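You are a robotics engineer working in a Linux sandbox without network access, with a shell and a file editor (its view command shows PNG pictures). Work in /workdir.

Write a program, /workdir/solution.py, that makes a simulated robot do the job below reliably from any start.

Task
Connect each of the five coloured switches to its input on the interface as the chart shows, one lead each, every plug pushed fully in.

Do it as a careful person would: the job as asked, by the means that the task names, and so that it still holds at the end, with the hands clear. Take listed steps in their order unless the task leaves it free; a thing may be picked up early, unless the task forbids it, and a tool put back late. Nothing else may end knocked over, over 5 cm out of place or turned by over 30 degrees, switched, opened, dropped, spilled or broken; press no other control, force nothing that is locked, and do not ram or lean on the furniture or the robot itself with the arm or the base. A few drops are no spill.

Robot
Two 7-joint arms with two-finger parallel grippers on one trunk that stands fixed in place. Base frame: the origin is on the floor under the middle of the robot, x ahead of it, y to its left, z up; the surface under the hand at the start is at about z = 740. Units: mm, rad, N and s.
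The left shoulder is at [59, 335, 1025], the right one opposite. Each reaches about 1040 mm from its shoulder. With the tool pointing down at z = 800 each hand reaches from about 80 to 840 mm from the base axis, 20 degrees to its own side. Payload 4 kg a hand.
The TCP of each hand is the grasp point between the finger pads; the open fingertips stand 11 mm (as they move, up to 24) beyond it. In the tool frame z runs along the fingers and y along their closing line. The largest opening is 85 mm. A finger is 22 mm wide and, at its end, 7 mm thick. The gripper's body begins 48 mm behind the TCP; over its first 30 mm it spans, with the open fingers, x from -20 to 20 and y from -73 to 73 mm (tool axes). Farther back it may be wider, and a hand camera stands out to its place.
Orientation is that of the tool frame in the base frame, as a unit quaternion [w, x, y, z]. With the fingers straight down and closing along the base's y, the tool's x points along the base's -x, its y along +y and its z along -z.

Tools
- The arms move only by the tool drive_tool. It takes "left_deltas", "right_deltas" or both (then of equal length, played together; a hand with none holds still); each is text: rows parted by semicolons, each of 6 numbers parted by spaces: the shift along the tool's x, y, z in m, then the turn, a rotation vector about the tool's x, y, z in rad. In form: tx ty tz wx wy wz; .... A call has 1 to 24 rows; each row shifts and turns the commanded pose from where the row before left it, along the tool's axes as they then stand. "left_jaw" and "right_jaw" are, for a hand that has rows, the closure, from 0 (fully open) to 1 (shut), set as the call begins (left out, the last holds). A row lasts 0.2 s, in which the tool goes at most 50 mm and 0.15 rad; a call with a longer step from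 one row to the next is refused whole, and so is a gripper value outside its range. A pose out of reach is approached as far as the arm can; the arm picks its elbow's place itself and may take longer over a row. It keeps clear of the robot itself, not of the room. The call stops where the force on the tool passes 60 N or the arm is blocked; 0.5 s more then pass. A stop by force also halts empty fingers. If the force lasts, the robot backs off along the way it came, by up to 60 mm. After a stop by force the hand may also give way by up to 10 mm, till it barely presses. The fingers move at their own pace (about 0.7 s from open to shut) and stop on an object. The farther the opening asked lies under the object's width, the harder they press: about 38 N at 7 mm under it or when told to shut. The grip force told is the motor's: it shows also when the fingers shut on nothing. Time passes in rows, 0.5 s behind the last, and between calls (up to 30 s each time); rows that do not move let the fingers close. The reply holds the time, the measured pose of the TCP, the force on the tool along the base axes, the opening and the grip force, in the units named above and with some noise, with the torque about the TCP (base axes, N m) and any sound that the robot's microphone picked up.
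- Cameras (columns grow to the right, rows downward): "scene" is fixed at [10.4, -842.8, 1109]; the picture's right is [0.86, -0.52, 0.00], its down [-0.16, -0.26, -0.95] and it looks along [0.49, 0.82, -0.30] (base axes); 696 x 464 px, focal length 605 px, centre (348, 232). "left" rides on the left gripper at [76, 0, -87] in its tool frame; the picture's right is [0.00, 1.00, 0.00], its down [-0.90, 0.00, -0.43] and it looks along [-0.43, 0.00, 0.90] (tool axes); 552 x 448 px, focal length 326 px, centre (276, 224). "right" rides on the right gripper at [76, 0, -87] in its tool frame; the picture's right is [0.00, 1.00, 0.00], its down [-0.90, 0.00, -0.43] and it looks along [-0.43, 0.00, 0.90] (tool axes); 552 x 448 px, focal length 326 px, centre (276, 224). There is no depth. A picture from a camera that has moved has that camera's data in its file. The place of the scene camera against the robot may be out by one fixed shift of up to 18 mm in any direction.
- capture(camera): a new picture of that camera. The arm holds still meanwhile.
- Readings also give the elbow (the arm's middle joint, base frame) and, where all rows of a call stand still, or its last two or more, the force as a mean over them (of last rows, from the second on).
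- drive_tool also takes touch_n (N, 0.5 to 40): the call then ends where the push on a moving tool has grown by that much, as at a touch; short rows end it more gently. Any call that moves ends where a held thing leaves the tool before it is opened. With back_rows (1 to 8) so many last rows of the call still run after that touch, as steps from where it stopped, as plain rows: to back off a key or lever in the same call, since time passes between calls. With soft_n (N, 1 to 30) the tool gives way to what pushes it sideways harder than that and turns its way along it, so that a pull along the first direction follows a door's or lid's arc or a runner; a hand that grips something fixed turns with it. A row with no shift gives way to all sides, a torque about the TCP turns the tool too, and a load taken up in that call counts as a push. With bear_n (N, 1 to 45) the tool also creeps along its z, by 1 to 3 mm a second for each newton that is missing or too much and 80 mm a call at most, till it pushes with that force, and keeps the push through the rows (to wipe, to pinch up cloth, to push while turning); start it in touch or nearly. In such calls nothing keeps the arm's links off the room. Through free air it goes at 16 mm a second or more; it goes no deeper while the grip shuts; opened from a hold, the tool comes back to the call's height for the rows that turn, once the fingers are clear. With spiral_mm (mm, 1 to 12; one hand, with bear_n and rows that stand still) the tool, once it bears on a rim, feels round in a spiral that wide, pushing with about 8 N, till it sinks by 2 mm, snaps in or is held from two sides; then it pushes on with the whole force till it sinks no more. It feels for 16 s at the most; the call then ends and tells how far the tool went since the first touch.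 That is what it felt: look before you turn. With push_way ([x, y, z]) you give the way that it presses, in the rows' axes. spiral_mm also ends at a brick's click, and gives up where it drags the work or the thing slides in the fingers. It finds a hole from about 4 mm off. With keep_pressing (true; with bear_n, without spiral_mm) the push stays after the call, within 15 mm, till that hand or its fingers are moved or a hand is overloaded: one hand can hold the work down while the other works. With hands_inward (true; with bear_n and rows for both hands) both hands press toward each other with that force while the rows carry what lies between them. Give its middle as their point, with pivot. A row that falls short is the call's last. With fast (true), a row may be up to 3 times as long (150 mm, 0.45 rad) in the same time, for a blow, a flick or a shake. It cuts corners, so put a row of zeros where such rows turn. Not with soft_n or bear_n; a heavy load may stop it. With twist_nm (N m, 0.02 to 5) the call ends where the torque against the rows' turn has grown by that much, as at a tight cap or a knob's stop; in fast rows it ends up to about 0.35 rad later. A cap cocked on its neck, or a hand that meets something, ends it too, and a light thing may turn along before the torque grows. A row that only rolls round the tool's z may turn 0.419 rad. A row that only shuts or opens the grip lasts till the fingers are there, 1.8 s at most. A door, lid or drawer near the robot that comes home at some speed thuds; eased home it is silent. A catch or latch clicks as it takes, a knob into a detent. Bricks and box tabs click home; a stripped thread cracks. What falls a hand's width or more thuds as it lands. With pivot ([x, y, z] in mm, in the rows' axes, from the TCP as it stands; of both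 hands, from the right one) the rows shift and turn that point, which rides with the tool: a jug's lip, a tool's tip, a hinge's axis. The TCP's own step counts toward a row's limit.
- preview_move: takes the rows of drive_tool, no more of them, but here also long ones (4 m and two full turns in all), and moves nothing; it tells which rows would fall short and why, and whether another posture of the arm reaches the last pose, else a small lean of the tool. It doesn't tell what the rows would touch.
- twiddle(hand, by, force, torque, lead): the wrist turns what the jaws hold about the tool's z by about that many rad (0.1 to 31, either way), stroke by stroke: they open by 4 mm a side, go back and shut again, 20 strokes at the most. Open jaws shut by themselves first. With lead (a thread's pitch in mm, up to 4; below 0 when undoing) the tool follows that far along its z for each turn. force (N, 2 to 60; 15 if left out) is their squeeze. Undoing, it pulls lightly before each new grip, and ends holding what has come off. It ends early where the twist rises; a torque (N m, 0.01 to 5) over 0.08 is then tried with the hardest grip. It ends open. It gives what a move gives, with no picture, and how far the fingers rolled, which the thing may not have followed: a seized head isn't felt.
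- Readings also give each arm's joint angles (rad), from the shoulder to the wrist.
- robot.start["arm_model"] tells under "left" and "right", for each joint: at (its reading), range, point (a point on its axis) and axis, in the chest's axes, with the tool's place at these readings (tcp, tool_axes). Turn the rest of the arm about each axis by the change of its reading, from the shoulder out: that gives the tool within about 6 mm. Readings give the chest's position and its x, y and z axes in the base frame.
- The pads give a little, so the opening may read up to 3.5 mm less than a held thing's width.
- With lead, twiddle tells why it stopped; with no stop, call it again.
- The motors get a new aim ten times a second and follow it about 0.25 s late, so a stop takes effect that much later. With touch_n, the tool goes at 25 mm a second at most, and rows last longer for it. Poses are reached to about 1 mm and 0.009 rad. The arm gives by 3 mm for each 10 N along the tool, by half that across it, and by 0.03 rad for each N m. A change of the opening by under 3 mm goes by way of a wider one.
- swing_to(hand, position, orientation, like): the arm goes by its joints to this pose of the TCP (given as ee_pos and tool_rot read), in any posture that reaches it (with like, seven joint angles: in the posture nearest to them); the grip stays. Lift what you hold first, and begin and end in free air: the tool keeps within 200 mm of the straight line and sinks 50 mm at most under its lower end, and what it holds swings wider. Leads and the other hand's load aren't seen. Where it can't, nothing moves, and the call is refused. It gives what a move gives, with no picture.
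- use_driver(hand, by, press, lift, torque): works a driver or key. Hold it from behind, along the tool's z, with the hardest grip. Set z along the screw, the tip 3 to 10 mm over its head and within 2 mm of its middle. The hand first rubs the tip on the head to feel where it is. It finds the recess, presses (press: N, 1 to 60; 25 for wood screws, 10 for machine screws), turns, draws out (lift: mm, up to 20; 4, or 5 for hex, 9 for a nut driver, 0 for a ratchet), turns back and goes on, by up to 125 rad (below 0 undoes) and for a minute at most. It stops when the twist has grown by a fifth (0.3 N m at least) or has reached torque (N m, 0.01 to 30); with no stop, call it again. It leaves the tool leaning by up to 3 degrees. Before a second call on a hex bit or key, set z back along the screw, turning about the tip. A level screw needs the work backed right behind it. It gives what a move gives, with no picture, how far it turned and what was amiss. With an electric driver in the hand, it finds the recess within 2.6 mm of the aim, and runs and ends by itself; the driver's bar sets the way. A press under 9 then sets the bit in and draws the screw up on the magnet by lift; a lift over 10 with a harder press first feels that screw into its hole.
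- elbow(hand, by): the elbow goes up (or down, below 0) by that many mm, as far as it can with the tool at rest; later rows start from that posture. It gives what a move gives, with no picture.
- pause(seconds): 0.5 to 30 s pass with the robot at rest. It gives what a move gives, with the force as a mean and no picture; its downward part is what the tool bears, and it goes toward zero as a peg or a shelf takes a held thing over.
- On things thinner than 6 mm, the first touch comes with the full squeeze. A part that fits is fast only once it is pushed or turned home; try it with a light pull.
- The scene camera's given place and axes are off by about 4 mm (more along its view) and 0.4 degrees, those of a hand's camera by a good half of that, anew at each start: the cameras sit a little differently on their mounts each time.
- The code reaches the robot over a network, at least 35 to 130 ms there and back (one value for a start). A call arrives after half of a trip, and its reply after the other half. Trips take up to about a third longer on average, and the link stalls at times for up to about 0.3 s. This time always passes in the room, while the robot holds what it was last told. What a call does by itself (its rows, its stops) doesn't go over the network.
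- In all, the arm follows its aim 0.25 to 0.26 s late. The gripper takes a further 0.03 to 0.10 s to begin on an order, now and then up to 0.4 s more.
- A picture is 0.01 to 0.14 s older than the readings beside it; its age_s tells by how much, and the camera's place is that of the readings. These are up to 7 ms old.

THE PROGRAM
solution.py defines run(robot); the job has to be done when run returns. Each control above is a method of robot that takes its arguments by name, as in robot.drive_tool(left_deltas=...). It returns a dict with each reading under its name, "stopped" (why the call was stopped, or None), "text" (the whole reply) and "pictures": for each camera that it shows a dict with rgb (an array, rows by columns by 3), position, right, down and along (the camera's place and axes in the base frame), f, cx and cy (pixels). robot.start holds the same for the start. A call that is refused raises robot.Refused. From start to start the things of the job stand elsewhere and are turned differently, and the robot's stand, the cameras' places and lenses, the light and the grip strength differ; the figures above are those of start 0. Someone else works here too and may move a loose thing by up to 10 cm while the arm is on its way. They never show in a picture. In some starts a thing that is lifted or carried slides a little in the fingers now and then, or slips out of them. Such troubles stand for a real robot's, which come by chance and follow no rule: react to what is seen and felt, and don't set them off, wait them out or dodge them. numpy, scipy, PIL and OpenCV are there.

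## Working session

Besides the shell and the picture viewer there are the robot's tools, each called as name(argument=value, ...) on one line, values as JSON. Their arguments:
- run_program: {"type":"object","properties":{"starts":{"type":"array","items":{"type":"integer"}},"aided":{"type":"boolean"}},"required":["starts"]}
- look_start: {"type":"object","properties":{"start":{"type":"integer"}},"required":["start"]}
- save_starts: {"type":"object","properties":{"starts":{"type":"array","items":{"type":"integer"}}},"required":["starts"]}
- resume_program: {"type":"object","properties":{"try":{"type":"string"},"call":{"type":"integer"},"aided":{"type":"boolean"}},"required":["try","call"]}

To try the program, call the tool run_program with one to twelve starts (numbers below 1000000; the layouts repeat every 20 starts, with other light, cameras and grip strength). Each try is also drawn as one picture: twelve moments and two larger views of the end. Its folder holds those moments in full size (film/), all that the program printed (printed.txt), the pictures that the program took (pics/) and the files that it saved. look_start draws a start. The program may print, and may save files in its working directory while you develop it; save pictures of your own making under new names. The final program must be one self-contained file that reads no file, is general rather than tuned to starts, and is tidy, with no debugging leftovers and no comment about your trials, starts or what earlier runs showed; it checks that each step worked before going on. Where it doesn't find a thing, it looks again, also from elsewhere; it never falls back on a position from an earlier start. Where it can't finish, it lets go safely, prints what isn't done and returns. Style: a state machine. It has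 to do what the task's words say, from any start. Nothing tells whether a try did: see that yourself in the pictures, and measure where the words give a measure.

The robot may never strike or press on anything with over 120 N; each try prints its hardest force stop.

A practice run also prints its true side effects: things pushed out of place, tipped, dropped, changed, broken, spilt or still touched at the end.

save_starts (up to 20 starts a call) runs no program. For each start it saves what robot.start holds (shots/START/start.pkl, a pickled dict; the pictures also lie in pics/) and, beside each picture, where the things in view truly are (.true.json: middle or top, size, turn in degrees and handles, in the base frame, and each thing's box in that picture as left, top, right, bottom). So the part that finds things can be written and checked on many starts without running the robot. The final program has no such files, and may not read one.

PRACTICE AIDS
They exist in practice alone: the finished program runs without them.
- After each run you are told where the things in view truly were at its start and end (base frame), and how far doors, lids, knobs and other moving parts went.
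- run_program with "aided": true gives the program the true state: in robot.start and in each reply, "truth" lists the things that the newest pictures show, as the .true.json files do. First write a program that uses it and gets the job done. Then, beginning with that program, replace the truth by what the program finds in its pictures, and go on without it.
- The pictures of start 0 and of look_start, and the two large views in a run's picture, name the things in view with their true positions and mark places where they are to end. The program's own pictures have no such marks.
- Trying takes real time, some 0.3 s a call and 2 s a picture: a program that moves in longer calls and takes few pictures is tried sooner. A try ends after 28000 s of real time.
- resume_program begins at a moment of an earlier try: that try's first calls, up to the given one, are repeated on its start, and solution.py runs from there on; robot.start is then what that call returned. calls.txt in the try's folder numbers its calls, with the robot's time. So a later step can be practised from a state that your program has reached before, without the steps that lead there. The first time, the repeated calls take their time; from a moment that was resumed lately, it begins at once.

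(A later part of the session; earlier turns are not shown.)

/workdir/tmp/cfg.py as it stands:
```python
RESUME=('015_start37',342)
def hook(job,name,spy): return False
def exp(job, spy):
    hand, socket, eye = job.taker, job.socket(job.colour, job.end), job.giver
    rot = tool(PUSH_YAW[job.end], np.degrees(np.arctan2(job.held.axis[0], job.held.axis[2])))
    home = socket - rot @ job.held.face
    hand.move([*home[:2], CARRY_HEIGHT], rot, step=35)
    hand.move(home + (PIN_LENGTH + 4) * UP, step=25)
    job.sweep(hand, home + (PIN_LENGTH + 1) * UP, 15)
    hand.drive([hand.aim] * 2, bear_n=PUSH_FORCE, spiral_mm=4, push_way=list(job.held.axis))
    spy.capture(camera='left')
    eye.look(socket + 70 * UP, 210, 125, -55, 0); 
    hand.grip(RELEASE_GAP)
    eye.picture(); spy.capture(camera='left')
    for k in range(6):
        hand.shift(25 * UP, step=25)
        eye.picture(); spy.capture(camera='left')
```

```bash
cd /workdir && sed -n 1,420p src/f_job.py
```

```text
# ---------------------------------------------------------------- the job

class Job:
    """The state machine. Each state is a method that returns the next one."""

    def __init__(self, robot):
        self.robot = robot
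        readings = dict(robot.start)
        self.hands = [Hand(robot, name, readings) for name in SIDE]
        self.switches = self.inputs = self.chart = None
        self.seated = set()         # of (colour, "input" or "switch")
        self.colour = None          # that the lead in work is for
        self.giver = self.taker = None
        self.plug = None            # the lying plug to be picked up next
        self.held = None            # the plug in the frame of the hand that holds it
        self.spot = None            # where the lead's loose end was laid
        self.before = None          # the table there, before it was laid
        self.failed_picks = []
        self.doubted = None         # the end of that lead which does not look seated
        self.pressed = Counter()
        self.failures = Counter()   # of each state, since a plug last went in
        self.failed = None          # the state that failed last
        self.patience = 40

    def run(self, state):
        while state:
            try:
                state = state()
            except (Trouble, self.robot.Refused) as trouble:
                print(f"{state.__name__}: {trouble}")
                self.failed = state.__name__
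                self.failures[self.failed] += 1
                self.patience -= 1
                if self.failed == "finish":
                    break
                state = self.recover if self.patience > 0 and max(self.failures.values()) < 8 else self.finish

    # -- places

    @property
    def tethered(self):
        """Whether the lead in work has its first plug in, and only that."""
        return (self.colour, "input") in self.seated and (self.colour, "switch") not in self.seated

    @property
    def end(self):
        """The end of the lead in work that goes in next."""
        return "switch" if self.tethered else "input"

    def socket(self, colour, end):
        return self.switches[colour] if end == "switch" else self.inputs[self.chart[colour]]

    def place(self, ahead, aside, height):
        """A place given from the interface's middle socket."""
        return np.array([*self.inputs[3][:2] + (ahead, aside), height])

    def aside(self, point):
        return point[1] - self.inputs[3][1]

    def room(self, points):
        """How far these places are from the interface and the switch bank."""
        gaps = []
        for row, (before, behind, half) in ((self.inputs, INTERFACE_SIZE), (self.switches, BANK_SIZE)):
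            row = np.array(sorted(row.values(), key=lambda socket: socket[1]))
            left = unit(row[4] - row[0])
            ahead, aside = (points - row[2]) @ np.cross(left, UP), (points - row[2]) @ left
            gaps.append(np.hypot(ahead - np.clip(ahead, -before, behind), aside - np.clip(aside, -half, half)))
        return np.min(gaps, 0)

    def meeting(self):
        """Where the plug changes hands."""
        return self.place(-35, self.giver.side * 110, CARRY_HEIGHT)

    def next_plug(self):
        """The state to go on with when both hands are empty."""
        if self.tethered:
            return self.find_other_end if self.failures["pick"] < 4 else self.unplug
        if (self.colour, "switch") in self.seated and (self.colour, "input") not in self.seated:
            return self.unplug
        return self.choose_lead

    def set_giver(self, hand):
        self.giver, self.taker = self.hands if hand is self.hands[0] else self.hands[::-1]

    @staticmethod
    def rise(hand, height=CLEAR_HEIGHT, step=40):
        if hand.aim[0][2] < height - 15:
            hand.move([*hand.aim[0][:2], height], step=step)

    def stand_by(self, hand, aside=330):
        """Take an empty hand out of the other's way."""
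        self.rise(hand, CARRY_HEIGHT - 20)
        hand.move(hand.outward(self.place(20, hand.side * aside, 1020)), tool(-hand.side * 90))
        hand.straighten()

    def lift_lead(self, hand):
        """Lift a lead by one plug until it hangs free, well to the side of the work."""
        pos, rot = np.array([*hand.aim[0][:2], HANG_HEIGHT]), tool(tilt_and_yaw(hand.aim[1])[1])
        while hand.slack(pos, rot) < 40:
            pos += 10 * unit((hand.shoulder - pos) * [1, 1, 0])
        hand.move(hand.outward(pos), rot, step=35)
        hand.move(hand.outward(self.place(-15, hand.side * 440, HANG_HEIGHT)), tool(0), step=35, rest=2)
        hand.check_hold()

    # -- states: getting to know the desk

    def survey(self):
        """Find the two rows of sockets, looking with both hands from several sides."""
        attempt = self.failures["survey"]
        left, right = self.hands
        left.move([430, 420, 1060], tool(-120))
        for ahead, aside in ((480, 0), (480, -180), (480, 150), (620, 0), (360, 0)):
            view = right.look(np.array([ahead, aside, BANK_TOP]), 420 - 20 * attempt, 180, 18)
            bank = even_row(find_rings(view), (60, 120), 7)
            if bank is not None:
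                break
        else:
            raise Trouble("the switch bank was not found")
        middle, views = bank[2] - [47, 0, 0], []
        for hand in (right, left):
            for distance, yaw, lean in ((270, 180, 22), (290, -hand.side * 90, -15), (260, 0, -10)):
                views.append(hand.look(middle, distance + 12 * attempt, yaw, lean - 3 * attempt))
            hand.move([420, middle[1] + hand.side * 400, 1040], tool(-hand.side * 90))
        self.switches, self.inputs = survey_sockets(views)
        return self.read_plan

    def read_plan(self):
        """Read the chart that stands behind the switches."""
        hand, lean = self.hands[0], 50 - 3 * self.failures["read_plan"]
        for aside, distance in ((110, 400), (0, 450), (220, 400), (-120, 450), (110, 330)):
            self.chart = read_chart(hand.look(self.place(350, aside, 850), distance, 180, lean))
            if self.chart:
                print("chart:", self.chart)
                return self.choose_lead
        raise Trouble("the chart could not be read")

    # -- states: from the table into the socket

    def pick_cost(self, hand, plug, table):
        """How awkward a lying plug is to pick up."""
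        pose = hand.pick_pose(plug)
        room = self.room(plug.face + np.outer([10, 0, -10], plug.axis)).min()
        if pose is None or room < 24:
            return np.inf
        slant = np.degrees(np.arccos(min(-pose[1][2, 2], 1)))
        failed = sum(np.linalg.norm(plug.face - place) < 15 for place in self.failed_picks)
        return (1500 * table.clutter(plug) + 6 * slant + 3 * max(50 - room, 0) + 250 * failed
                + 0.5 * abs(self.aside(plug.face)))

    def choose_lead(self):
        """Find a free lead, the nearest and clearest first, and the colour that it is for."""
        colours = [c for c in COLOURS if (c, "input") not in self.seated]
        if not colours:
            return self.inspect
        attempt = self.failures["choose_lead"]
        places = [(20, 270), (20, 500)] + [(-60, 60), (200, 400), (0, 650)] * (attempt > 0)
        for hand in self.hands if self.giver is None else (self.giver, self.taker):
            self.set_giver(hand)
            if self.taker.side * self.aside(self.taker.aim[0]) < 300:
                self.stand_by(self.taker)
            for ahead, aside in places:
                target = self.place(ahead, hand.side * (aside - 15 * attempt), TABLE_TOP)
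                table = TableMap(hand.look(target, 400, -hand.side * 90))
                plugs = [(self.pick_cost(hand, plug, table), plug) for plug in table.plugs()]
                cost, self.plug = min(plugs, key=lambda p: p[0], default=(np.inf, None))
                if cost < MOST_AWKWARD:
                    # Inputs on the lead's own side first, and of those the innermost.
                    beside = {c: hand.side * self.aside(self.socket(c, "input")) for c in colours}
                    self.colour = min(colours, key=lambda c: (beside[c] < -10, abs(beside[c])))
                    return self.pick
        raise Trouble("no free lead was found")

    def pick(self):
        """Pick a lying plug up by the front of its barrel."""
        hand, middle = self.giver, middle_of(self.plug)
        self.failed_picks.append(self.plug.face)
        first = hand.look(middle, 260, heading(-self.plug.axis), roll=18, gap=PICK_GAP)
        near = [p for p in TableMap(first).plugs() if np.linalg.norm(middle_of(p) - middle) < 15]
        if not near or hand.pick_pose(near[0]) is None:
            raise Trouble("the plug is no longer where it was")
        pos, rot = hand.pick_pose(near[0])
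        hand.move(pos + 75 * UP, rot, step=40, rest=1)
        plug, contrast = fit_plug(near[0], [first, hand.picture()], UP, (4, 5, 4), (4, 6))
        if min(contrast) < LEAST_CONTRAST or hand.pick_pose(plug) is None:
            raise Trouble("the plug is no longer where it was")
        pos, rot = hand.pick_pose(plug)
        hand.move(pos + 9 * UP, rot, step=25)
        hand.settle()
        if hand.move(pos - 3 * UP, step=3, touch_n=3):
            hand.shift(0.8 * UP, step=3)
        hand.grip(0)
        hand.check_hold()
        self.held = to_tool(plug, [*hand.pose[0][:2], pos[2]], rot)
        self.rise(hand, CARRY_HEIGHT, step=35)
        hand.straighten()
        hand.check_hold()
        self.failed_picks.pop()
        return self.hand_over if self.tethered else self.lay_out

    def clear_spot(self, hand, table):
        """A place for the loose end, and the way from there toward the socket."""
        socket = self.socket(self.colour, "input")
        spots = np.array([self.place(ahead, hand.side * aside, TABLE_TOP + BARREL_RADIUS)
                          for ahead in range(-90, 61, 10) for aside in range(200, 341, 10)])
        ways = unit((socket - [20, 0, 0] - spots) * [1, 1, 0])
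        trails = spots[:, None] + ways[:, None] * np.arange(0, 61, 15)[:, None]
        free = np.minimum(table.clearance(trails), self.room(trails)).min(1)

        def merit(k):
            stretch = np.linalg.norm((spots[k] - socket)[:2])
            cramped = max(hand.outward(spots[k])[0] - spots[k][0] - 50, 0)
            return min(free[k], 45) - 0.2 * (cramped + abs(stretch - TETHER))

        best = max(range(len(spots)), key=merit)
        return spots[best], ways[best]

    def lay_out(self):
        """Lift the whole lead and lay its loose end down where it can be found again."""
        hand = self.giver
        self.lift_lead(hand)
        self.before = TableMap(hand.picture())
        self.spot, way = self.clear_spot(hand, self.before)
        above = self.spot - OVERHANG * way
        hand.move([*above[:2], HANG_HEIGHT], tool(heading(way)), step=30, rest=2)
        hand.move([*above[:2], TABLE_TOP + HANG_LENGTH], step=25)
        run = np.linalg.norm((self.meeting() - above)[:2])
        hand.move([*(above + run * way)[:2], CARRY_HEIGHT + 30], step=30)
        hand.straighten()
        hand.check_hold()
        return self.hand_over

    def hand_over(self):
        """The other hand takes the plug from behind, along its axis."""
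        giver, taker = self.giver, self.taker
        rot = tool(-giver.side * 90, -45)
        giver.move(self.meeting() - rot @ self.held.face, rot, step=35, rest=1)
        giver.check_hold()
        pos, rot = giver.pose
        plug = to_base(self.held, pos, rot)
        rear = self.held.face - 0.75 * BARREL_LENGTH * self.held.axis
        play = TAKE_PLAY + 2 * self.failures["hand_over"]
        pos, rot = pos + rot @ [FINGER_HALF_WIDTH + play + FINGER_REACH, 0, rear[2]], -rot[:, ::-1]
        taker.move(pos - 70 * rot[:, 2], rot, gap=TAKE_GAP)
        taker.move(pos, step=20)
        taker.settle()
        giver.check_hold()
        taker.grip(0)
        taker.check_hold()
        self.held = to_tool(plug, *taker.pose)
        giver.grip(TAKE_GAP)
        giver.shift(-50 * giver.aim[1][:, 2], step=25)
        taker.check_hold()
        return self.measure

    def measure(self):
        """See with the free hand's camera how the plug sits in the fingers."""
        giver, taker = self.giver, self.taker
        rot = tool(giver.side * 90, -45) @ turn(UP, 90 * giver.side * (1 if self.end == "switch" else -1))
        taker.move(self.meeting() - rot @ self.held.face, rot, step=35)
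        taker.check_hold()
        guess, views = to_base(self.held, *taker.pose), []
        for lean, roll in ((-45, 16), (-22, 10), (-55, 22), (-35, 0)):
            views.append(giver.look(self.meeting(), 150, -giver.side * 90, lean, -giver.side * roll, step=40))
            plug, contrast = fit_plug(guess, views, taker.pose[1][:, 0], (5, 6, 0), (15, 0), length=9)
            if np.sum(contrast) > 0.64 and max(contrast) > LEAST_CONTRAST:
                self.held = to_tool(plug, *taker.pose)
                self.stand_by(giver, max(330, 260 + giver.side * self.aside(self.socket(self.colour, self.end))))
                return self.insert
        raise Trouble("the held plug was not made out")

    def insert(self):
        """Push the plug into its socket, feeling for the hole, until it snaps home."""
        hand, socket = self.taker, self.socket(self.colour, self.end)
        rot = tool(PUSH_YAW[self.end], np.degrees(np.arctan2(self.held.axis[0], self.held.axis[2])))
        home = socket - rot @ self.held.face
        hand.move([*home[:2], CARRY_HEIGHT], rot, step=35)
        hand.move(home + (PIN_LENGTH + 4) * UP, step=25)
        widest = 15 if self.end == "input" else min(18 + 5 * self.failures["insert"], 30)
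        self.sweep(hand, home + (PIN_LENGTH + 1) * UP, widest)
        hand.check_hold()
        reply = hand.drive([hand.aim] * 2, bear_n=PUSH_FORCE, spiral_mm=4 + min(self.failures["insert"], 3),
                           push_way=list(self.held.axis))
        if "snap" not in reply["text"] or hand.pose[0][2] - home[2] > 2.5:
            raise Trouble("the plug did not go home")
        hand.grip(RELEASE_GAP)
        self.seated.add((self.colour, self.end))
        self.failures.clear()
        self.rise(hand, step=35)
        self.stand_by(hand)
        return self.next_plug()

    @staticmethod
    def sweep(hand, middle, widest):
        """Wipe cables off a socket with the pin, in a widening spiral just over the surface."""
        angles = 45 * np.arange(15) + 90 * hand.side
        radii = np.minimum(np.linspace(2, 2 * widest, len(angles)), widest)
        points = [*(middle + radii[:, None] * direction(angles)), middle + 2 * UP]
        hand.drive([(point, hand.aim[1]) for point in points])
        hand.settle()

    def find_other_end(self):
        """Find the loose plug of the lead whose first plug is seated: the one that is new there."""
        hand, socket = self.giver, self.socket(self.colour, "input")
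        way = unit((socket - self.spot) * [1, 1, 0])

        def misfit(plug):
            offset = (plug.face - self.spot) * [1, 1, 0]
            offset -= way * np.clip(offset @ way, 0, 80)
            return np.linalg.norm(offset) + abs(wrap(heading(-plug.axis) - heading(way)))

        for target in (self.spot + 30 * way, self.place(-70, hand.side * 100, TABLE_TOP),
                       self.place(0, hand.side * 340, TABLE_TOP)):
            table = TableMap(hand.look(target, 340, -hand.side * 90))
            new = sorted((p for p in table.plugs() if self.before.was_without(p) and self.room(p.face) > 0
                          and np.linalg.norm(p.face - socket) < HANG_LENGTH), key=misfit)
            is_plain = len(new) == 1 or (new and misfit(new[0]) < min(misfit(new[1]) - 40, 80))
            if is_plain and self.pick_cost(hand, new[0], table) < MOST_AWKWARD:
                self.plug = new[0]
                return self.pick
        print(f"the loose end of the {self.colour} lead cannot be picked up; starting that lead again")
        return self.unplug

    def inspect(self):
        """See that every plug still stands on its socket."""
        hand = self.hands[0]
        self.stand_by(self.hands[1], 400)
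        views = [hand.look(self.place(40, aside, INTERFACE_TOP), 260, 180, 38) for aside in (-70, 70)]
        for colour, end in sorted(self.seated):
            if any(shows_gap(view, self.socket(colour, end)) for view in views):
                self.colour, self.doubted = colour, end
                return self.press_home
        return self.finish

    # -- states: when something has gone wrong

    def recover(self):
        """Part the hands, and go on from what they still hold."""
        if self.chart is None:
            return self.survey if self.inputs is None else self.read_plan
        holder = next((hand for hand in (self.giver, self.taker) if hand.holds_plug), None)
        for hand in (self.taker, self.giver):
            if self.failed == "recover" and hand.aim[0][2] > CARRY_HEIGHT - 40:
                hand.straighten()
            if hand is not holder:
                if hand.gap < PICK_GAP - 5:
                    hand.grip(PICK_GAP)
                hand.shift(-60 * hand.aim[1][:, 2], step=25)
                self.stand_by(hand)
        if holder is None:
            return self.next_plug()
        self.rise(holder, CARRY_HEIGHT, step=20)
        holder.straighten()
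        if self.failures[self.failed] % 3:
            if self.failed in ("measure", "insert"):
                return self.measure
            if self.failed == "hand_over" and holder is self.giver:
                return self.hand_over
        return self.put_down

    def grip_standing(self, socket, attempt):
        """Take hold of a plug that stands in a socket. Tells whether there was one."""
        self.set_giver(max(self.hands, key=lambda hand: hand.side * self.aside(socket)))
        self.stand_by(self.taker, 400)
        hand, rot = self.giver, tool(-self.giver.side * (0, 60, 120)[attempt % 3])
        self.held = Plug(np.array([0, 0, FINGER_REACH + PICK_LENGTH]), UP)
        pos = socket - rot @ self.held.face
        hand.move([*pos[:2], CLEAR_HEIGHT], rot, gap=TAKE_GAP)
        hand.move(pos + 35 * UP, step=25)
        hand.settle()
        if hand.move(pos, step=5, touch_n=8):
            raise Trouble("something is in the fingers' way")
        hand.grip(0)
        return hand.gap > BARREL_RADIUS

    def press_home(self):
        """Press on a plug that does not look seated. If it is gone, start that lead again."""
        end = self.colour, self.doubted
        self.pressed[end] += 1
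        if self.pressed[end] > 3:
            raise Trouble(f"the {self.colour} lead's {self.doubted} plug does not stay in")
        if self.grip_standing(self.socket(*end), self.pressed[end] - 1):
            self.giver.drive([self.giver.aim] * 8, bear_n=PUSH_FORCE)
        else:
            self.seated.discard(end)
        self.giver.grip(RELEASE_GAP)
        self.rise(self.giver, step=35)
        return self.inspect if end in self.seated else self.unplug

    def unplug(self):
        """Draw the seated plug of a half connected lead out again."""
        end = next(end for end in self.seated if end[0] == self.colour)
        if self.grip_standing(self.socket(*end), self.failures["unplug"]):
            self.giver.check_hold()
            self.giver.shift(40 * UP, step=8)
            self.giver.check_hold()
        self.seated.discard(end)
        return self.put_down

    def put_down(self):
        """Lay what a hand holds on the table and let go."""
        for hand in self.hands:
            if hand.holds_plug:
                side = self.giver.side if self.tethered else hand.side
                rot = tool(side * 90, -45) if self.held.axis[2] > 0.7 else tool(-side * 90)
                spot = self.spot if self.tethered else self.place(-30, side * 230, TABLE_TOP + BARREL_RADIUS)
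                if not self.tethered and not self.failures["put_down"]:
                    self.lift_lead(hand)
                pos = spot - rot @ self.held.face
                hand.move(pos + 150 * UP, rot, step=30)
                hand.move(pos + 25 * UP, step=25)
                hand.move(pos - 5 * UP, step=4, touch_n=3)
                hand.grip(TAKE_GAP)
                self.rise(hand)
                self.stand_by(hand)
        return self.next_plug()

    def finish(self):
        """Leave the hands empty and clear of the work."""
```

```bash
cd /workdir && sed -n '421,$p' src/f_job.py; cat src/z_final.py src/z_dev.py tmp/cfg0.py
```

```text
        if self.inputs is not None:
            self.put_down()
            for hand in self.hands:
                self.stand_by(hand, 400)
        return None

    def report(self):
        undone = [f"the {colour} lead's {end} plug is not in" for colour in COLOURS for end in PUSH_YAW
                  if (colour, end) not in self.seated]
        print("not done: " + "; ".join(undone) if undone else "all five switches are connected")


def run(robot):
    job = Job(robot)
    job.run(job.survey)
    job.report()


# ======== development harness ========
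import pickle, time, os, sys
import glob as _glob
RESUME = None
#CFG
np.set_printoptions(precision=1, suppress=True, linewidth=170)
LOG = open('log.txt', 'w')
def log(*a):
    print(*a, file=LOG, flush=True)

class Spy:
    def __init__(s, robot):
        s.r = robot; s.start = robot.start; s.Refused = robot.Refused; s.n = RESUME[1] if RESUME else 0; s.truth = {}
    def __getattr__(s, name):
        def call(**k):
            out = getattr(s.r, name)(**k); s.n += 1
            if name == 'capture':
                pickle.dump((k['camera'], out['pictures'][k['camera']], out.get('truth')), open(f'v{s.n:04d}.pkl', 'wb'))
                log(f'  [{s.n}] capture', k['camera'])
            elif 'clock' in out:
                h = 'left' if 'left_deltas' in k or k.get('hand') == 'left' else 'right'
                extra = [l for l in out['text'].split('\n') if 'heard' in l or 'since' in l or 'left the' in l]
                if 'spiral_mm' in k:
                    j = s.job; w, x, y, z = out[h + '_tool_rot']
                    log('  push face-socket', to_base(j.held, np.array(out[h + '_ee_pos']), Rotation.from_quat([x, y, z, w]).as_matrix()).face - j.socket(j.colour, j.end), 'snap' in out['text'], [l[-19:] for l in extra if 'since' in l])
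                log(f'  [{s.n}] t{out["clock"]:.0f} {h[0]}', np.array(out[h + '_ee_pos']), 'F', np.array(out[h + '_wrist_force']),
                    'gap', out[h + '_finger_gap'], round(out[h + '_grasp_force']), 'q', np.array(out[h + '_joint angles']),
                    {a: b for a, b in k.items() if a.endswith('_n')} or '', (out['stopped'] or '')[:110], extra or '')
            return out
        return call

def _state(self):
    d = dict(self.__dict__); d.pop('robot', None); return d
Job.__getstate__ = Hand.__getstate__ = _state
_fit = fit_plug
def fit_plug(guess, views, across, shifts, tilts, length=BARREL_LENGTH):
    p, c = _fit(guess, views, across, shifts, tilts, length)
    if len(views) > 1 or length != BARREL_LENGTH or shifts[1]:
        log('  fit', p.face, 'yaw', round(heading(p.axis)), 'rise', round(np.degrees(np.arcsin(p.axis[2])), 1), 'moved', p.face - guess.face, 'turned', round(np.degrees(np.arccos(min(1, p.axis @ guess.axis))), 1), 'c', [round(float(x), 2) for x in c])
    return p, c

class _U(pickle.Unpickler):
    def find_class(s, m, n):
        return globals()[n] if n in ('Job', 'Hand', 'View', 'TableMap', 'Plug') else super().find_class(m, n)

def run(robot):
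    import types
    me = types.ModuleType('devsol'); sys.modules['devsol'] = me
    for c in (Job, Hand, View, TableMap, Plug):
        c.__module__ = 'devsol'; setattr(me, c.__name__, c)
    spy = Spy(robot); t0 = time.time()
    if RESUME:
        job, first = _U(open(f'/workdir/runs/{RESUME[0]}/s{RESUME[1]:04d}.pkl', 'rb')).load()
        job.robot = spy
        for k, v in Job(spy).__dict__.items(): job.__dict__.setdefault(k, v)
        for h in job.hands: h.robot = spy
        if len(RESUME) > 2: first = RESUME[2]
    else:
        job, first = Job(spy), 'survey'
    def traced(name):
        f = getattr(job, name)
        def g():
            saved = {k: job.__dict__.pop(k) for k in STATES if k in job.__dict__}
            pickle.dump((job, name), open(f's{spy.n:04d}.pkl', 'wb')); job.__dict__.update(saved)
            log(f'== {name} @{spy.n} real {time.time() - t0:.0f}', job.colour, job.colour and job.end, 'held', job.held and (job.held.face, round(np.degrees(np.arctan2(job.held.axis[0], job.held.axis[2])), 1)), 'spot', job.spot)
            spy.job = job
            if hook(job, name, spy): return None
            try:
                return f()
            except Exception as e:
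                log('  !!', repr(e)); raise
        g.__name__ = name
        return g
    for name in STATES:
        if hasattr(job, name): setattr(job, name, traced(name))
    spy.job = job
    exp(job, spy) if 'exp' in globals() else job.run(getattr(job, first))
    job.report()
    print('seated', len(job.seated), 'calls', spy.n, 'real', round(time.time() - t0))

STATES = 'survey read_plan choose_lead pick lay_out hand_over measure insert find_other_end finish recover press_home unplug inspect clear_socket put_down give_up'.split()
def hook(job,name,spy):
    return False
```

```bash
cd /workdir && cp tmp/cfg0.py tmp/cfg.py && ls runs runs/015 | head -60 && cat tmp/s2.sh tmp/ld.py tmp/zo.py tmp/vv.py tmp/ov.py tmp/obs.py tmp/t9.py
```

```text
runs:
002_start0
003_start0
004_start0
005_start0
006_start0
007_start1
007_start17
008_start13
008_start19
008_start2
008_start24
008_start38
008_start5
008_start8
008_start9
009_start0
010_start0
011_start0
012_start21
013_start39
014_start39
015_start22
015_start37
016_start37
#!/bin/bash
# one line per plug: pick fit contrast, measure, push; plus troubles and sounds
for f in /workdir/runs/$1*/log.txt; do echo "## $f"; grep -E "^==|!!|fit |push face|heard|stopped|left the" $f | grep -v -E "touch_n.: 3|bear_n" | sed -E 's/ held .*//; s/ real [0-9]+//; s/gap ([0-9.]+) ([0-9]+) q \[[^]]*\]/g\1/; s/ +/ /g; s/fit \[([^]]*)\] yaw (-?[0-9]+) rise [-0-9.]+ moved \[([^]]*)\] turned ([0-9.]+) c/d[\3] t\4 c/; s/push face-socket/push/; s/ (True|False) \[.*(-[0-9.]+|[0-9.]+)\].\]/ \1/' | awk '/^== (pick|recover|inspect)/{printf "\n%s%s %s %s", $2,$3,$4,$5; next}/^==/{printf " > %s%s", substr($2,1,7),$3; next}{printf "%s", $0}' | cut -c1-${2:-420}; echo; done
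import sys,pickle,glob,numpy as np
sys.path.insert(0,'/workdir')
import lib
np.set_printoptions(precision=1,suppress=True,linewidth=170)
class U(pickle.Unpickler):
    def find_class(s,m,n): return getattr(lib,n) if n in('Job','Hand','View','TableMap','Plug') else super().find_class(m,n)
def rundir(r): return glob.glob(f'/workdir/runs/{r}*')[0]
def snap(r,n): return U(open(f'{rundir(r)}/s{n:04d}.pkl','rb')).load()[0]
def view(r,n,job):
    cam,pic,_=pickle.load(open(f'{rundir(r)}/v{n:04d}.pkl','rb'))
    return lib.View(pic,[h for h in job.hands if h.name==cam][0])
# zo.py run:snap:view:colour:end[:halfwidth] ... zoom on a socket
import sys; sys.path.insert(0,'/workdir/tmp')
from ld import *
from lib import *
from PIL import Image
ims=[]
for a in sys.argv[1:]:
    r,s,n,col,end,*w=a.split(':'); j=snap(r,int(s)); v=view(r,int(n),j); W=int(w[0]) if w else 45
    c=v.project(j.socket(col,end)); S=450/(2*W)
    M=np.float32([[S,0,225-S*c[0]],[0,S,225-S*c[1]]])
    im=cv2.warpAffine((255*(v.rgb/255)**.6).astype(np.uint8),M,(450,450),flags=cv2.INTER_CUBIC)
    for p in v.project(j.socket(col,end)+6*direction(np.arange(0,360,30))): cv2.circle(im,tuple((M@[*p,1]).astype(int)),1,(255,0,255),-1)
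    cv2.putText(im,a,(5,440),0,.55,(255,255,0),2); ims.append(im)
ims+=[ims[0]*0]*(-len(ims)%4)
Image.fromarray(np.vstack([np.hstack(ims[i:i+4]) for i in range(0,len(ims),4)])).save('/workdir/tmp/v.png')
# vv.py run cols scale n...   montage of captured views
import sys,pickle,glob,numpy as np,cv2
from PIL import Image
run,cols,sc=sys.argv[1],int(sys.argv[2]),float(sys.argv[3])
ims=[]
for n in sys.argv[4:]:
    r=run
    if ':' in n: r,n=n.split(':')
    f=glob.glob(f'/workdir/runs/{r}*/v{int(n):04d}.pkl')[0]; cam,p,t=pickle.load(open(f,'rb')); im=np.array(p['rgb'],np.uint8)
    im=cv2.resize(im[60:360,60:430],(552,448),interpolation=cv2.INTER_CUBIC) if cam=='scene' else im
    im=np.ascontiguousarray((255*(im/255.)**0.75).astype(np.uint8)); cv2.putText(im,f'{r} {n}',(5,440),0,.6,(255,255,0),2)
    ims.append(cv2.resize(im,None,fx=sc,fy=sc,interpolation=cv2.INTER_AREA if sc<1 else cv2.INTER_CUBIC))
ims+=[ims[0]*0]*(-len(ims)%cols)
Image.fromarray(np.vstack([np.hstack(ims[i:i+cols]) for i in range(0,len(ims),cols)])).save('/workdir/tmp/v.png')
# ov.py run:snap:view ...  overlay of held plug (snapshot at insert) on the measure picture
import sys; sys.path.insert(0,'/workdir/tmp')
from ld import *
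from lib import *
from PIL import Image
def draw(v,plug,S=5,W=45,H=55):
    c=v.project(plug.face); x0,y0=int(c[0]-W),max(int(c[1]-H),0)
    im=cv2.resize((255*(v.rgb[y0:y0+2*H,x0:x0+2*W]/255)**.7).astype(np.uint8),None,fx=S,fy=S,interpolation=cv2.INTER_CUBIC)
    ac=unit(np.cross(plug.axis,v.eye-plug.face))
    P=lambda p:tuple(((v.project(p)-[x0,y0]+.5)*S).astype(int))
    for a,b in(((0,6),(-12,6)),((0,-6),(-12,-6)),((0,6),(0,-6)),((0,0),(14,0))):
        cv2.line(im,P(plug.face+a[0]*plug.axis+a[1]*ac),P(plug.face+b[0]*plug.axis+b[1]*ac),(255,0,0),1)
    return im
if __name__=='__main__':
    ims=[]
    for a in sys.argv[1:]:
        r,s,n=a.split(':'); j=snap(r,int(s)); v=view(r,int(n),j)
        im=draw(v,to_base(j.held,*j.taker.pose)); cv2.putText(im,a,(5,540),0,.6,(255,255,0),2); ims.append(im)
    ims+=[ims[0]*0]*(-len(ims)%4)
    Image.fromarray(np.vstack([np.hstack(ims[i:i+4]) for i in range(0,len(ims),4)])).save('/workdir/tmp/v.png')
import sys; sys.path.insert(0,'/workdir/tmp')
from ld import *
from lib import *
import json,os,re
class H:
    def __init__(s,n): s.name=n; s.mount_error=np.zeros(6)
def layout(start):
    for cam in('scene','left','right'):
        d=json.load(open(f'/workdir/shots/{start%20}/pics/000_{cam}.true.json'))
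        for t in (d if isinstance(d,list) else d.get('things',d)):
            if 'access switch' in t['name']:
                return t['centre'][0], t['centre'][1]-{'red':170,'yellow':85,'green':0,'blue':-85,'white':-170}[t['name'].split()[0]]
def truth(start):
    x0,yc=layout(start)
    return np.array([[x0-84,yc+d,765] for d in(170,85,0,-85,-170)]+[[x0-178,yc+d,775] for d in(80,40,0,-40,-80)],float)
def survey_views(d):
    ns=sorted(int(f[-8:-4]) for f in glob.glob(d+'/v*.pkl'))[1:7]
    hs={n:H(n) for n in('left','right')}; out=[]
    for n in ns:
        cam,pic,_=pickle.load(open(f'{d}/v{n:04d}.pkl','rb')); out.append(View(pic,hs[cam]))
    return out
if __name__=='__main__':
    data={}
    for d in sorted(glob.glob('/workdir/runs/*')):
        if not os.path.exists(d+'/v0016.pkl') or not os.path.exists(d+'/v0005.pkl'): continue
        start=int(d.split('start')[1]); T=truth(start); obs=[]
        if start in data: continue
        for v in survey_views(d):
            for p in find_rings(v)+find_dots(v):
                k=np.linalg.norm(T-p,axis=1).argmin()
                if np.linalg.norm(T[k]-p)<10: obs.append((v.hand.name,v.told_eye,v.told_axes,v.focal,k,v.project(p)))
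        data[start]=(T,obs,d)
    pickle.dump(data,open('/workdir/tmp/obs.pkl','wb')); print(list(data))
import sys; sys.path.insert(0,'/workdir/tmp')
from obs import *
import lib
data=pickle.load(open('/workdir/tmp/obs.pkl','rb'))
for s,(T,obs,d) in data.items():
    for spreadz,far in((2.5,0),(6,0),(6,1)):
        lib.MOUNT_SPREAD[2]=spreadz
        vs=survey_views(d)
        if far:
            cam,pic,_=pickle.load(open(f'{d}/v0003.pkl','rb')); vs.append(View(pic,vs[0].hand))
        sw,inp=survey_sockets(vs)
        P=np.array([sw[c] for c in('red','white')]+[inp[1],inp[5]])
        print(s,spreadz,far,(P-T[[0,4,5,9]]).round(1).tolist(),[vs[k].hand.mount_error[2].round(1) for k in(0,3)])ls: cannot access 'runs/015': No such file or directory
```

View /workdir/start0/pics/000_scene.png

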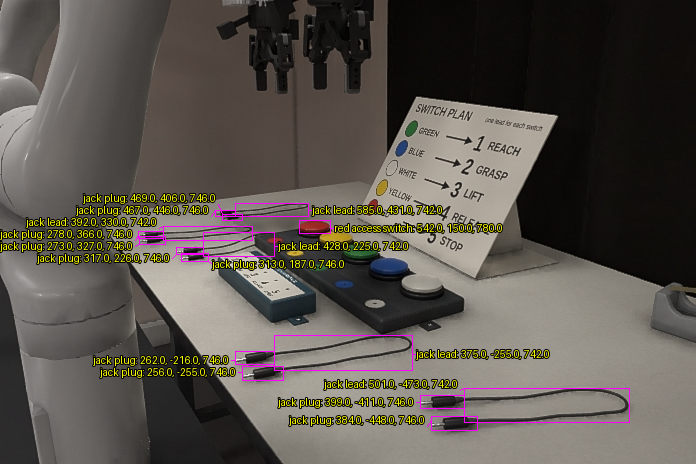

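```bash
cd /workdir && ls runs/012_start21 | grep -v -E '^[vs][0-9]' ; ls runs/012_start21/film; bash tmp/s2.sh 012 330; bash tmp/s2.sh 015 330
```

```text
calls.txt
film
film.png
log.txt
pics
printed.txt
solution.py
00_0s.png
01_25s.png
02_62s.png
03_86s.png
04_116s.png
05_148s.png
06_199s.png
07_249s.png
08_312s.png
09_388s.png
10_510s.png
11_611s.png
## /workdir/runs/012_start21/log.txt
 > survey@0 > read_pl@17 > choose_@19
pick@21 white input d[-0. 0.2 -1.2] t1.0 c [0.63, 0.44] > lay_out@30 > hand_ov@36 > measure@43 d[-0.4 -0.7 0.7] t0.7 c [0.72] > insert@47 push [ 0.4 -0.3 -4.6] True > find_ot@54
pick@56 white switch d[-0. 0.1 -0.3] t1.0 c [0.61, 0.49] > hand_ov@66 > measure@72 d[ 0.4 -1.1 1.1] t0.4 c [0.77] > insert@76 push [-0.4 0.8 -3. ] True > choose_@83
pick@85 blue input d[ 0.2 -0.1 -0.2] t1.8 c [0.6, 0.46] > lay_out@94 > hand_ov@100 > measure@106 d[ 0.9 -1.4 1.4] t0.7 c [0.73] > insert@110 push [ 0. -0.3 -3.5] True > find_ot@117
pick@119 blue switch d[ 0.2 0.2 -0.5] t0.9 c [0.59, 0.44] > hand_ov@128 > measure@135 d[-0.2 -0.2 0.2] t0.4 c [0.77] > insert@139 push [ 0.6 0.2 -2.9] True > choose_@146
pick@150 green input d[ 0.1 -0. -1.1] t1.6 c [0.61, 0.53] > lay_out@160 > hand_ov@166 > measure@172 d[-0.3 -0.5 0.5] t0.7 c [0.72] > insert@176 push [ 0.3 -0.7 -5.7] True > find_ot@184
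pick@186 green switch d[-0. 0. -0.1] t0.6 c [0.61, 0.47] > hand_ov@195 > measure@202 d[ 0.2 -0.4 0.4] t0.1 c [0.75] > insert@206 push [ 0.3 -0.3 -7.4] True > choose_@213
pick@219 yellow input d[-0.1 -0.1 -0.2] t0.5 c [0.59, 0.48] > lay_out@229 [233] t400 r [ 406.4 -255. 1215.4] F [-0.1 0. -0.5] g12.0 ['heard: thud'] > hand_ov@235 > measure@242 d[0.7 0.3 0.3] t0.4 c [0.76] > insert@246 push [ 0.6 0.3 -4.2] True > find_ot@254
pick@256 yellow switch d[-0.2 0. -0.4] t0.7 c [0.54, 0.41] > hand_ov@265 > measure@272 d[ 1.8 -0.3 -0.3] t4.1 c [0.76] > insert@276 push [ 1. -0.8 -4.4] True > choose_@283
pick@285 red input d[ 0.6 0. -2.1] t0.8 c [0.6, 0.44] > lay_out@294 > hand_ov@300 > measure@307 d[0. 0.3 0.3] t0.8 c [0.74] > insert@311 push [ 0.3 0.4 -3.7] True > find_ot@318
pick@320 red switch d[-0.4 0. -1. ] t0.4 c [0.61, 0.47] > hand_ov@329 > measure@336 d[ 0.8 -0.1 -0.1] t1.6 c [0.72] > insert@340 push [ 0. -1.3 -8. ] True > choose_@347
inspect@347 red input > finish@352 > put_dow@352

## /workdir/runs/015_start22/log.txt
 > survey@0 > read_pl@17 > choose_@19
pick@21 white input d[-0.7 0.3 -1. ] t0.2 c [0.45, 0.45] > lay_out@30 > hand_ov@36 > measure@42 d[-0.2 -1.3 1.3] t0.6 c [0.73] > insert@47 push [0.2 0.4 0.3] True > find_ot@55
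pick@57 white switch d[ 0. -0.6 1. ] t1.4 c [0.51, 0.44] > hand_ov@65 > measure@71 d[-1. 1.6 -1.6] t10.7 c [0.72] > insert@75 push [-2.2 0.2 -6.7] False !! Trouble('the plug did not go home')
recover@80 white switch > measure@83 d[-7.2 0.8 -0.7] t7.4 c [-0.0] d[-6.1 1.6 -1.6] t12.1 c [-0.03, 0.02] d[-1.8 -1. 1. ] t9.8 c [-0.04, -0.01, 0.08] d[-0.1 -1.3 1.3] t9.6 c [-0.07, -0.03, 0.09, 0.04] !! Trouble('the
recover@92 white switch > measure@94 d[-6.5 0.9 -0.9] t5.9 c [-0.01] d[-6.4 0.1 -0.1] t18.0 c [-0.01, 0.03] d[-0.3 -1.3 1.3] t9.7 c [-0.04, 0.03, 0.1] d[ 0.8 -1.4 1.4] t10.1 c [-0.06, -0.03, 0.11, 0.01] !! Trouble('the
recover@103 white switch > measure@105 d[-5.4 0.7 -0.7] t1.3 c [-0.01] d[-6.5 0.1 -0. ] t11.2 c [-0.0, 0.02] d[-2.4 -0.9 0.9] t9.3 c [-0.03, -0.01, 0.09] d[ 0.6 -1.5 1.5] t10.3 c [-0.07, -0.09, 0.07, 0.01] !! Trouble('the
recover@114 white switch > put_dow@116 > find_ot@122
pick@124 white switch d[ 0.4 0.1 -0.8] t1.6 c [0.4, 0.41] !! Trouble('the left hand does not hold the plug')
recover@132 white switch > find_ot@138
pick@140 white switch d[-0.4 0.2 -1.2] t2.5 c [0.39, 0.38] > hand_ov@150 > measure@157 d[-1. -1.2 1.2] t2.1 c [0.76] > insert@161 push [-0.5 0.1 1.5] True > choose_@168
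pick@170 blue input d[ 0.4 -0.1 -0.6] t2.5 c [0.52, 0.42] > lay_out@179 > hand_ov@185 > measure@191 d[ 0.1 -1.4 1.4] t2.4 c [0.73] > insert@195 push [-0. 0.4 0.5] True > find_ot@202
pick@204 blue switch d[ 0. 0.1 -0.5] t1.0 c [0.52, 0.42] > hand_ov@213 > measure@219 d[-0.8 -1.3 1.3] t1.2 c [0.76] > insert@223 push [-0.3 0.4 1.2] True > choose_@232
pick@236 green input d[-1.2 0.3 -2.7] t0.6 c [0.47, 0.51] > lay_out@245 > hand_ov@251 > measure@258 d[-2.4 -1.3 1.3] t1.5 c [0.73] > insert@262 push [0.4 0.4 0.5] True > find_ot@269
pick@271 green switch d[ 0.1 -0.1 0.1] t1.8 c [0.53, 0.37] > hand_ov@280 > measure@286 d[-0.6 -1.4 1.4] t8.2 c [0.75] > insert@290 push [-0.1 0.1 0.6] True > choose_@298
pick@304 yellow input d[-0.1 -0. -0.1] t1.1 c [0.58, 0.5] > lay_out@313 > hand_ov@319 > measure@325 d[-0.2 -0. -0. ] t0.7 c [0.73] > insert@329 push [ 0.1 0.2 -1.2] True > find_ot@336
pick@338 yellow switch d[-0.3 0.1 -0.8] t0.4 c [0.52, 0.36] > hand_ov@348 > measure@355 d[-0.9 0.7 0.7] t4.9 c [0.77] > insert@359 push [-0.4 0.3 -1. ] True > choose_@366
pick@368 red input d[-0.2 0.3 -0.3] t1.7 c [0.57, 0.46] > lay_out@378 > hand_ov@384 > measure@390 d[ 0.1 -0.1 -0.1] t1.3 c [0.72] > insert@394 push [-0.3 0.3 1.3] False !! Trouble('the plug did not go home')
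recover@398 red input > measure@401 d[1.2 0.2 0.2] t3.7 c [0.74] > insert@405 push [0.2 0.2 1.6] True > find_ot@413
pick@415 red switch d[-0.5 -0.1 -1.4] t0.5 c [0.6, 0.38] > hand_ov@425 > measure@432 d[-0.3 -0.3 -0.3] t0.2 c [0.77] > insert@436 push [ 0.3 0.3 -0.6] True > choose_@443
inspect@443 red input > finish@448 > put_dow@448

## /workdir/runs/015_start37/log.txt
 > survey@0 > read_pl@17 > choose_@19
pick@21 white input d[-0. 0.2 -0.7] t0.5 c [0.62, 0.51] > lay_out@31 > hand_ov@37 > measure@45 d[ 0.6 -0.2 0.2] t0.4 c [0.71] > insert@49 push [0. 0.3 0.1] True > find_ot@56
pick@58 white switch d[-0.1 0. 0.2] t0.5 c [0.62, 0.51] > hand_ov@66 > measure@73 d[ 0.2 -0.6 0.6] t0.1 c [0.74] > insert@78 push [-1.1 1.5 0.1] True > choose_@87
pick@89 blue input d[-0.3 0.1 -0.2] t0.4 c [0.61, 0.55] > lay_out@99 > hand_ov@105 > measure@112 d[-0.4 -0.8 0.8] t0.4 c [0.72] > insert@116 push [ 0.5 -0.4 0.3] True > find_ot@124
pick@126 blue switch d[0. 0. 0.1] t1.4 c [0.61, 0.45] > hand_ov@136 > measure@143 d[ 0.8 -0.1 0.1] t6.4 c [0.54] d[ 1. -0.1 0.2] t7.9 c [0.52, 0.6] > insert@149 push [-4.3 -0.4 4.4] False !! Trouble('the plug did not go home')
recover@154 blue switch > measure@157 d[ 3.6 -1.4 1.3] t2.3 c [0.46] d[ 3.6 -1.2 1.2] t1.9 c [0.46, 0.38] > insert@163 push [-0.3 0.6 0.3] True > choose_@172
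pick@174 green input d[-0.1 0.1 -0.5] t0.2 c [0.58, 0.48] > lay_out@184 > hand_ov@190 > measure@197 d[ 0.2 -0.2 0.2] t0.3 c [0.72] > insert@201 push [ 1.3 -0.9 -0.2] True > find_ot@209
pick@211 green switch d[-0.3 0. 1. ] t0.5 c [0.6, 0.39] > hand_ov@220 > measure@227 d[ 1. -1. 1.] t5.3 c [0.68] > insert@231 push [-0.3 -0.4 0.4] True > choose_@240
pick@246 yellow input d[-0.2 1.1 -1.7] t2.2 c [0.48, 0.44] > lay_out@256 > hand_ov@262 > measure@269 d[0.9 0.8 0.8] t2.5 c [0.71] > insert@273 push [0.6 0.5 0.1] True > find_ot@281
pick@283 yellow switch d[-0.4 -0.1 -0.5] t2.5 c [0.52, 0.4] > hand_ov@293 > measure@301 d[0.2 0.1 0.1] t2.3 c [0.73] > insert@305 push [ 0.2 -1.6 0.3] True > choose_@313
pick@315 red input d[-0.7 0. -0.6] t1.1 c [0.48, 0.42] > lay_out@325 > hand_ov@331 > measure@338 d[-0.3 1.2 1.2] t0.9 c [0.71] > insert@342 push [0.5 0.7 0.1] True [348] t613 l [ 413.4 -200.7 966.8] F [ 0. -0.1 -0.1] g24.3 ['heard: pop'] [349] t616 l [ 436.2 209.4 1018.4] F [ 0.5 -0.5 0.4] g24.3 ['heard: thud'] > find_ot@349 > u
pick@366 red input d[ 0.2 -0.2 0.7] t1.9 c [0.61, 0.48] > lay_out@376 > hand_ov@382 > measure@389 d[ 0.2 -0.2 0.2] t2.1 c [0.7] > insert@393 push [ 0.5 1.3 -0.1] True > find_ot@401 > unplug@407 [414] t727 r [ 414.9 -200.9 848.7] F [ 0.3 -0.1 -0.3] g12.2 ['heard: pop'] > put_dow@414 > choose_@422
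pick@424 red input d[-0.7 -0.2 -0.9] t1.2 c [0.47, 0.43] > lay_out@434 > hand_ov@440 > measure@446 d[-0.1 0.4 0.4] t0.7 c [0.72] > insert@450 push [ 0.8 1.1 -0.3] True [456] t806 l [ 412.5 -200.4 969.7] F [-1. -0.7 -0.3] g24.9 ['heard: pop'] > find_ot@457
pick@461 red switch d[ 0.4 -0.2 -1.3] t0.3 c [0.49, 0.42] > hand_ov@472 > measure@479 d[ 1.6 -0.1 -0.1] t1.9 c [0.75] > insert@483 push [ -1.2 -13.3 -2. ] False !! Trouble('the plug did not go home')
recover@488 red switch > find_ot@494 > unplug@500 > put_dow@505 > choose_@505 !! Trouble('no free lead was found')
recover@513 red input > choose_@519
pick@529 red input !! Trouble('the plug is no longer where it was')
recover@531 red input > choose_@536 !! Trouble('no free lead was found')
recover@556 red input > choose_@560 !! Trouble('no free lead was found')
recover@581 red input !! Trouble('the right hand did not get to [ 413. -809. 1099.]')
recover@584 red input !! Trouble('the right hand did not get to [ 409. -814. 1145.]')
recover@587 red input !! Trouble('the right hand did not get to [ 402. -814. 1174.]')
recover@590 red input !! Trouble('the right hand did not get to [ 400. -812. 1183.]')
recover@593 red input !! Trouble('the right hand did not get to [ 396. -809. 1197.]')
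recover@596 red input !! Trouble('the right hand did not get to [ 394. -808. 1205.]')
recover@599 red input !! Trouble('the right hand did not get to [ 388. -806. 1219.]')
recover@602 red input !! Trouble('the right hand did not get to [ 384. -804. 1234.]') > finish@605 > put_dow@605
```

View /workdir/runs/015_start22/film.png

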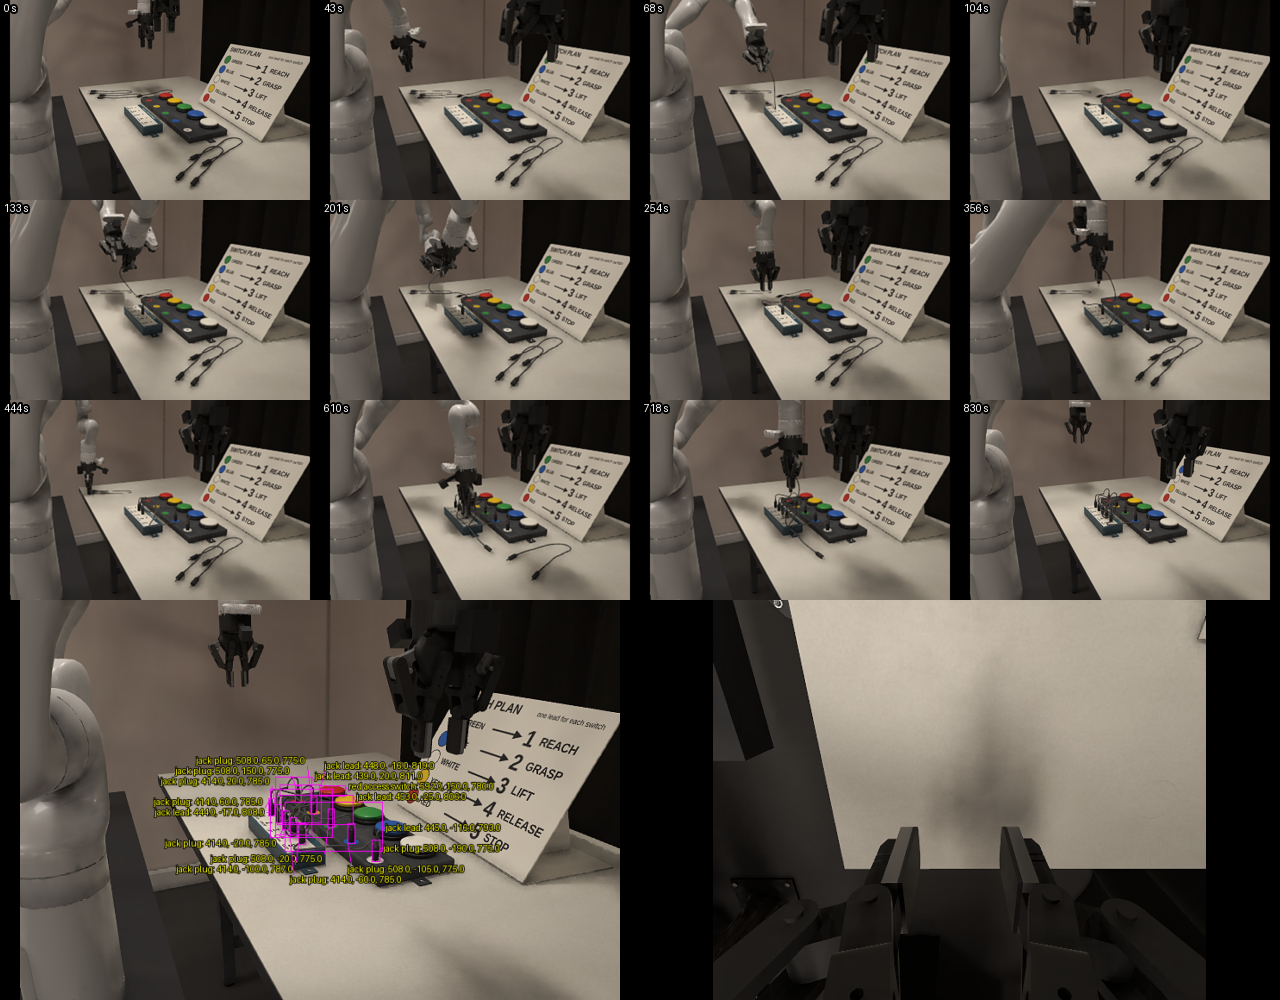

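```bash
cd /workdir && ls runs/015_start22/v*.pkl | xargs -n1 basename | tr '\n' ' '; echo; ls runs/012_start21/v*.pkl | xargs -n1 basename | tr '\n' ' '; python tmp/vv.py 015_start22 3 1 444 446 012:349 012:351 2>&1 | tail -1; grep -E "capture|==" runs/015_start22/log.txt | tail -8; grep -E "capture|==" runs/012_start21/log.txt | tail -8
```

```text
v0003.pkl v0005.pkl v0007.pkl v0009.pkl v0012.pkl v0014.pkl v0016.pkl v0019.pkl v0021.pkl v0023.pkl v0025.pkl v0033.pkl v0045.pkl v0057.pkl v0059.pkl v0061.pkl v0074.pkl v0086.pkl v0088.pkl v0090.pkl v0092.pkl v0097.pkl v0099.pkl v0101.pkl v0103.pkl v0108.pkl v0110.pkl v0112.pkl v0114.pkl v0124.pkl v0126.pkl v0128.pkl v0140.pkl v0142.pkl v0144.pkl v0160.pkl v0170.pkl v0172.pkl v0174.pkl v0182.pkl v0194.pkl v0204.pkl v0206.pkl v0208.pkl v0222.pkl v0234.pkl v0236.pkl v0238.pkl v0240.pkl v0248.pkl v0261.pkl v0271.pkl v0273.pkl v0275.pkl v0289.pkl v0300.pkl v0302.pkl v0304.pkl v0306.pkl v0308.pkl v0316.pkl v0328.pkl v0338.pkl v0340.pkl v0342.pkl v0358.pkl v0368.pkl v0370.pkl v0372.pkl v0381.pkl v0393.pkl v0404.pkl v0415.pkl v0417.pkl v0419.pkl v0435.pkl v0446.pkl v0448.pkl 
v0003.pkl v0005.pkl v0007.pkl v0009.pkl v0012.pkl v0014.pkl v0016.pkl v0019.pkl v0021.pkl v0023.pkl v0025.pkl v0033.pkl v0046.pkl v0056.pkl v0058.pkl v0060.pkl v0075.pkl v0085.pkl v0087.pkl v0089.pkl v0097.pkl v0109.pkl v0119.pkl v0121.pkl v0123.pkl v0138.pkl v0148.pkl v0150.pkl v0152.pkl v0154.pkl v0163.pkl v0175.pkl v0186.pkl v0188.pkl v0190.pkl v0205.pkl v0215.pkl v0217.pkl v0219.pkl v0221.pkl v0223.pkl v0232.pkl v0245.pkl v0256.pkl v0258.pkl v0260.pkl v0275.pkl v0285.pkl v0287.pkl v0289.pkl v0297.pkl v0310.pkl v0320.pkl v0322.pkl v0324.pkl v0339.pkl v0350.pkl v0352.pkl IndexError: list index out of range
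  [435] capture right
== insert @436 real 1861 red switch held (array([-0.2,  0. , 37.7]), np.float64(0.4)) spot [ 413.7 -340.5  746. ]
== choose_lead @443 real 1919 red input held (array([-0.2,  0. , 37.7]), np.float64(0.4)) spot [ 413.7 -340.5  746. ]
== inspect @443 real 1919 red input held (array([-0.2,  0. , 37.7]), np.float64(0.4)) spot [ 413.7 -340.5  746. ]
  [446] capture left
  [448] capture left
== finish @448 real 1928 red input held (array([-0.2,  0. , 37.7]), np.float64(0.4)) spot [ 413.7 -340.5  746. ]
== put_down @448 real 1928 red input held (array([-0.2,  0. , 37.7]), np.float64(0.4)) spot [ 413.7 -340.5  746. ]
  [339] capture right
== insert @340 real 1383 red switch held (array([ 0.1, -0. , 38.4]), np.float64(1.3)) spot [ 404.2 -239.9  746. ]
== choose_lead @347 real 1421 red input held (array([ 0.1, -0. , 38.4]), np.float64(1.3)) spot [ 404.2 -239.9  746. ]
== inspect @347 real 1421 red input held (array([ 0.1, -0. , 38.4]), np.float64(1.3)) spot [ 404.2 -239.9  746. ]
  [350] capture left
  [352] capture left
== finish @352 real 1430 red input held (array([ 0.1, -0. , 38.4]), np.float64(1.3)) spot [ 404.2 -239.9  746. ]
== put_down @352 real 1430 red input held (array([ 0.1, -0. , 38.4]), np.float64(1.3)) spot [ 404.2 -239.9  746. ]
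```

```bash
cd /workdir && python tmp/vv.py 015_start22 2 1.4 446 448 012:350 012:352
```

```text
(no output)
```

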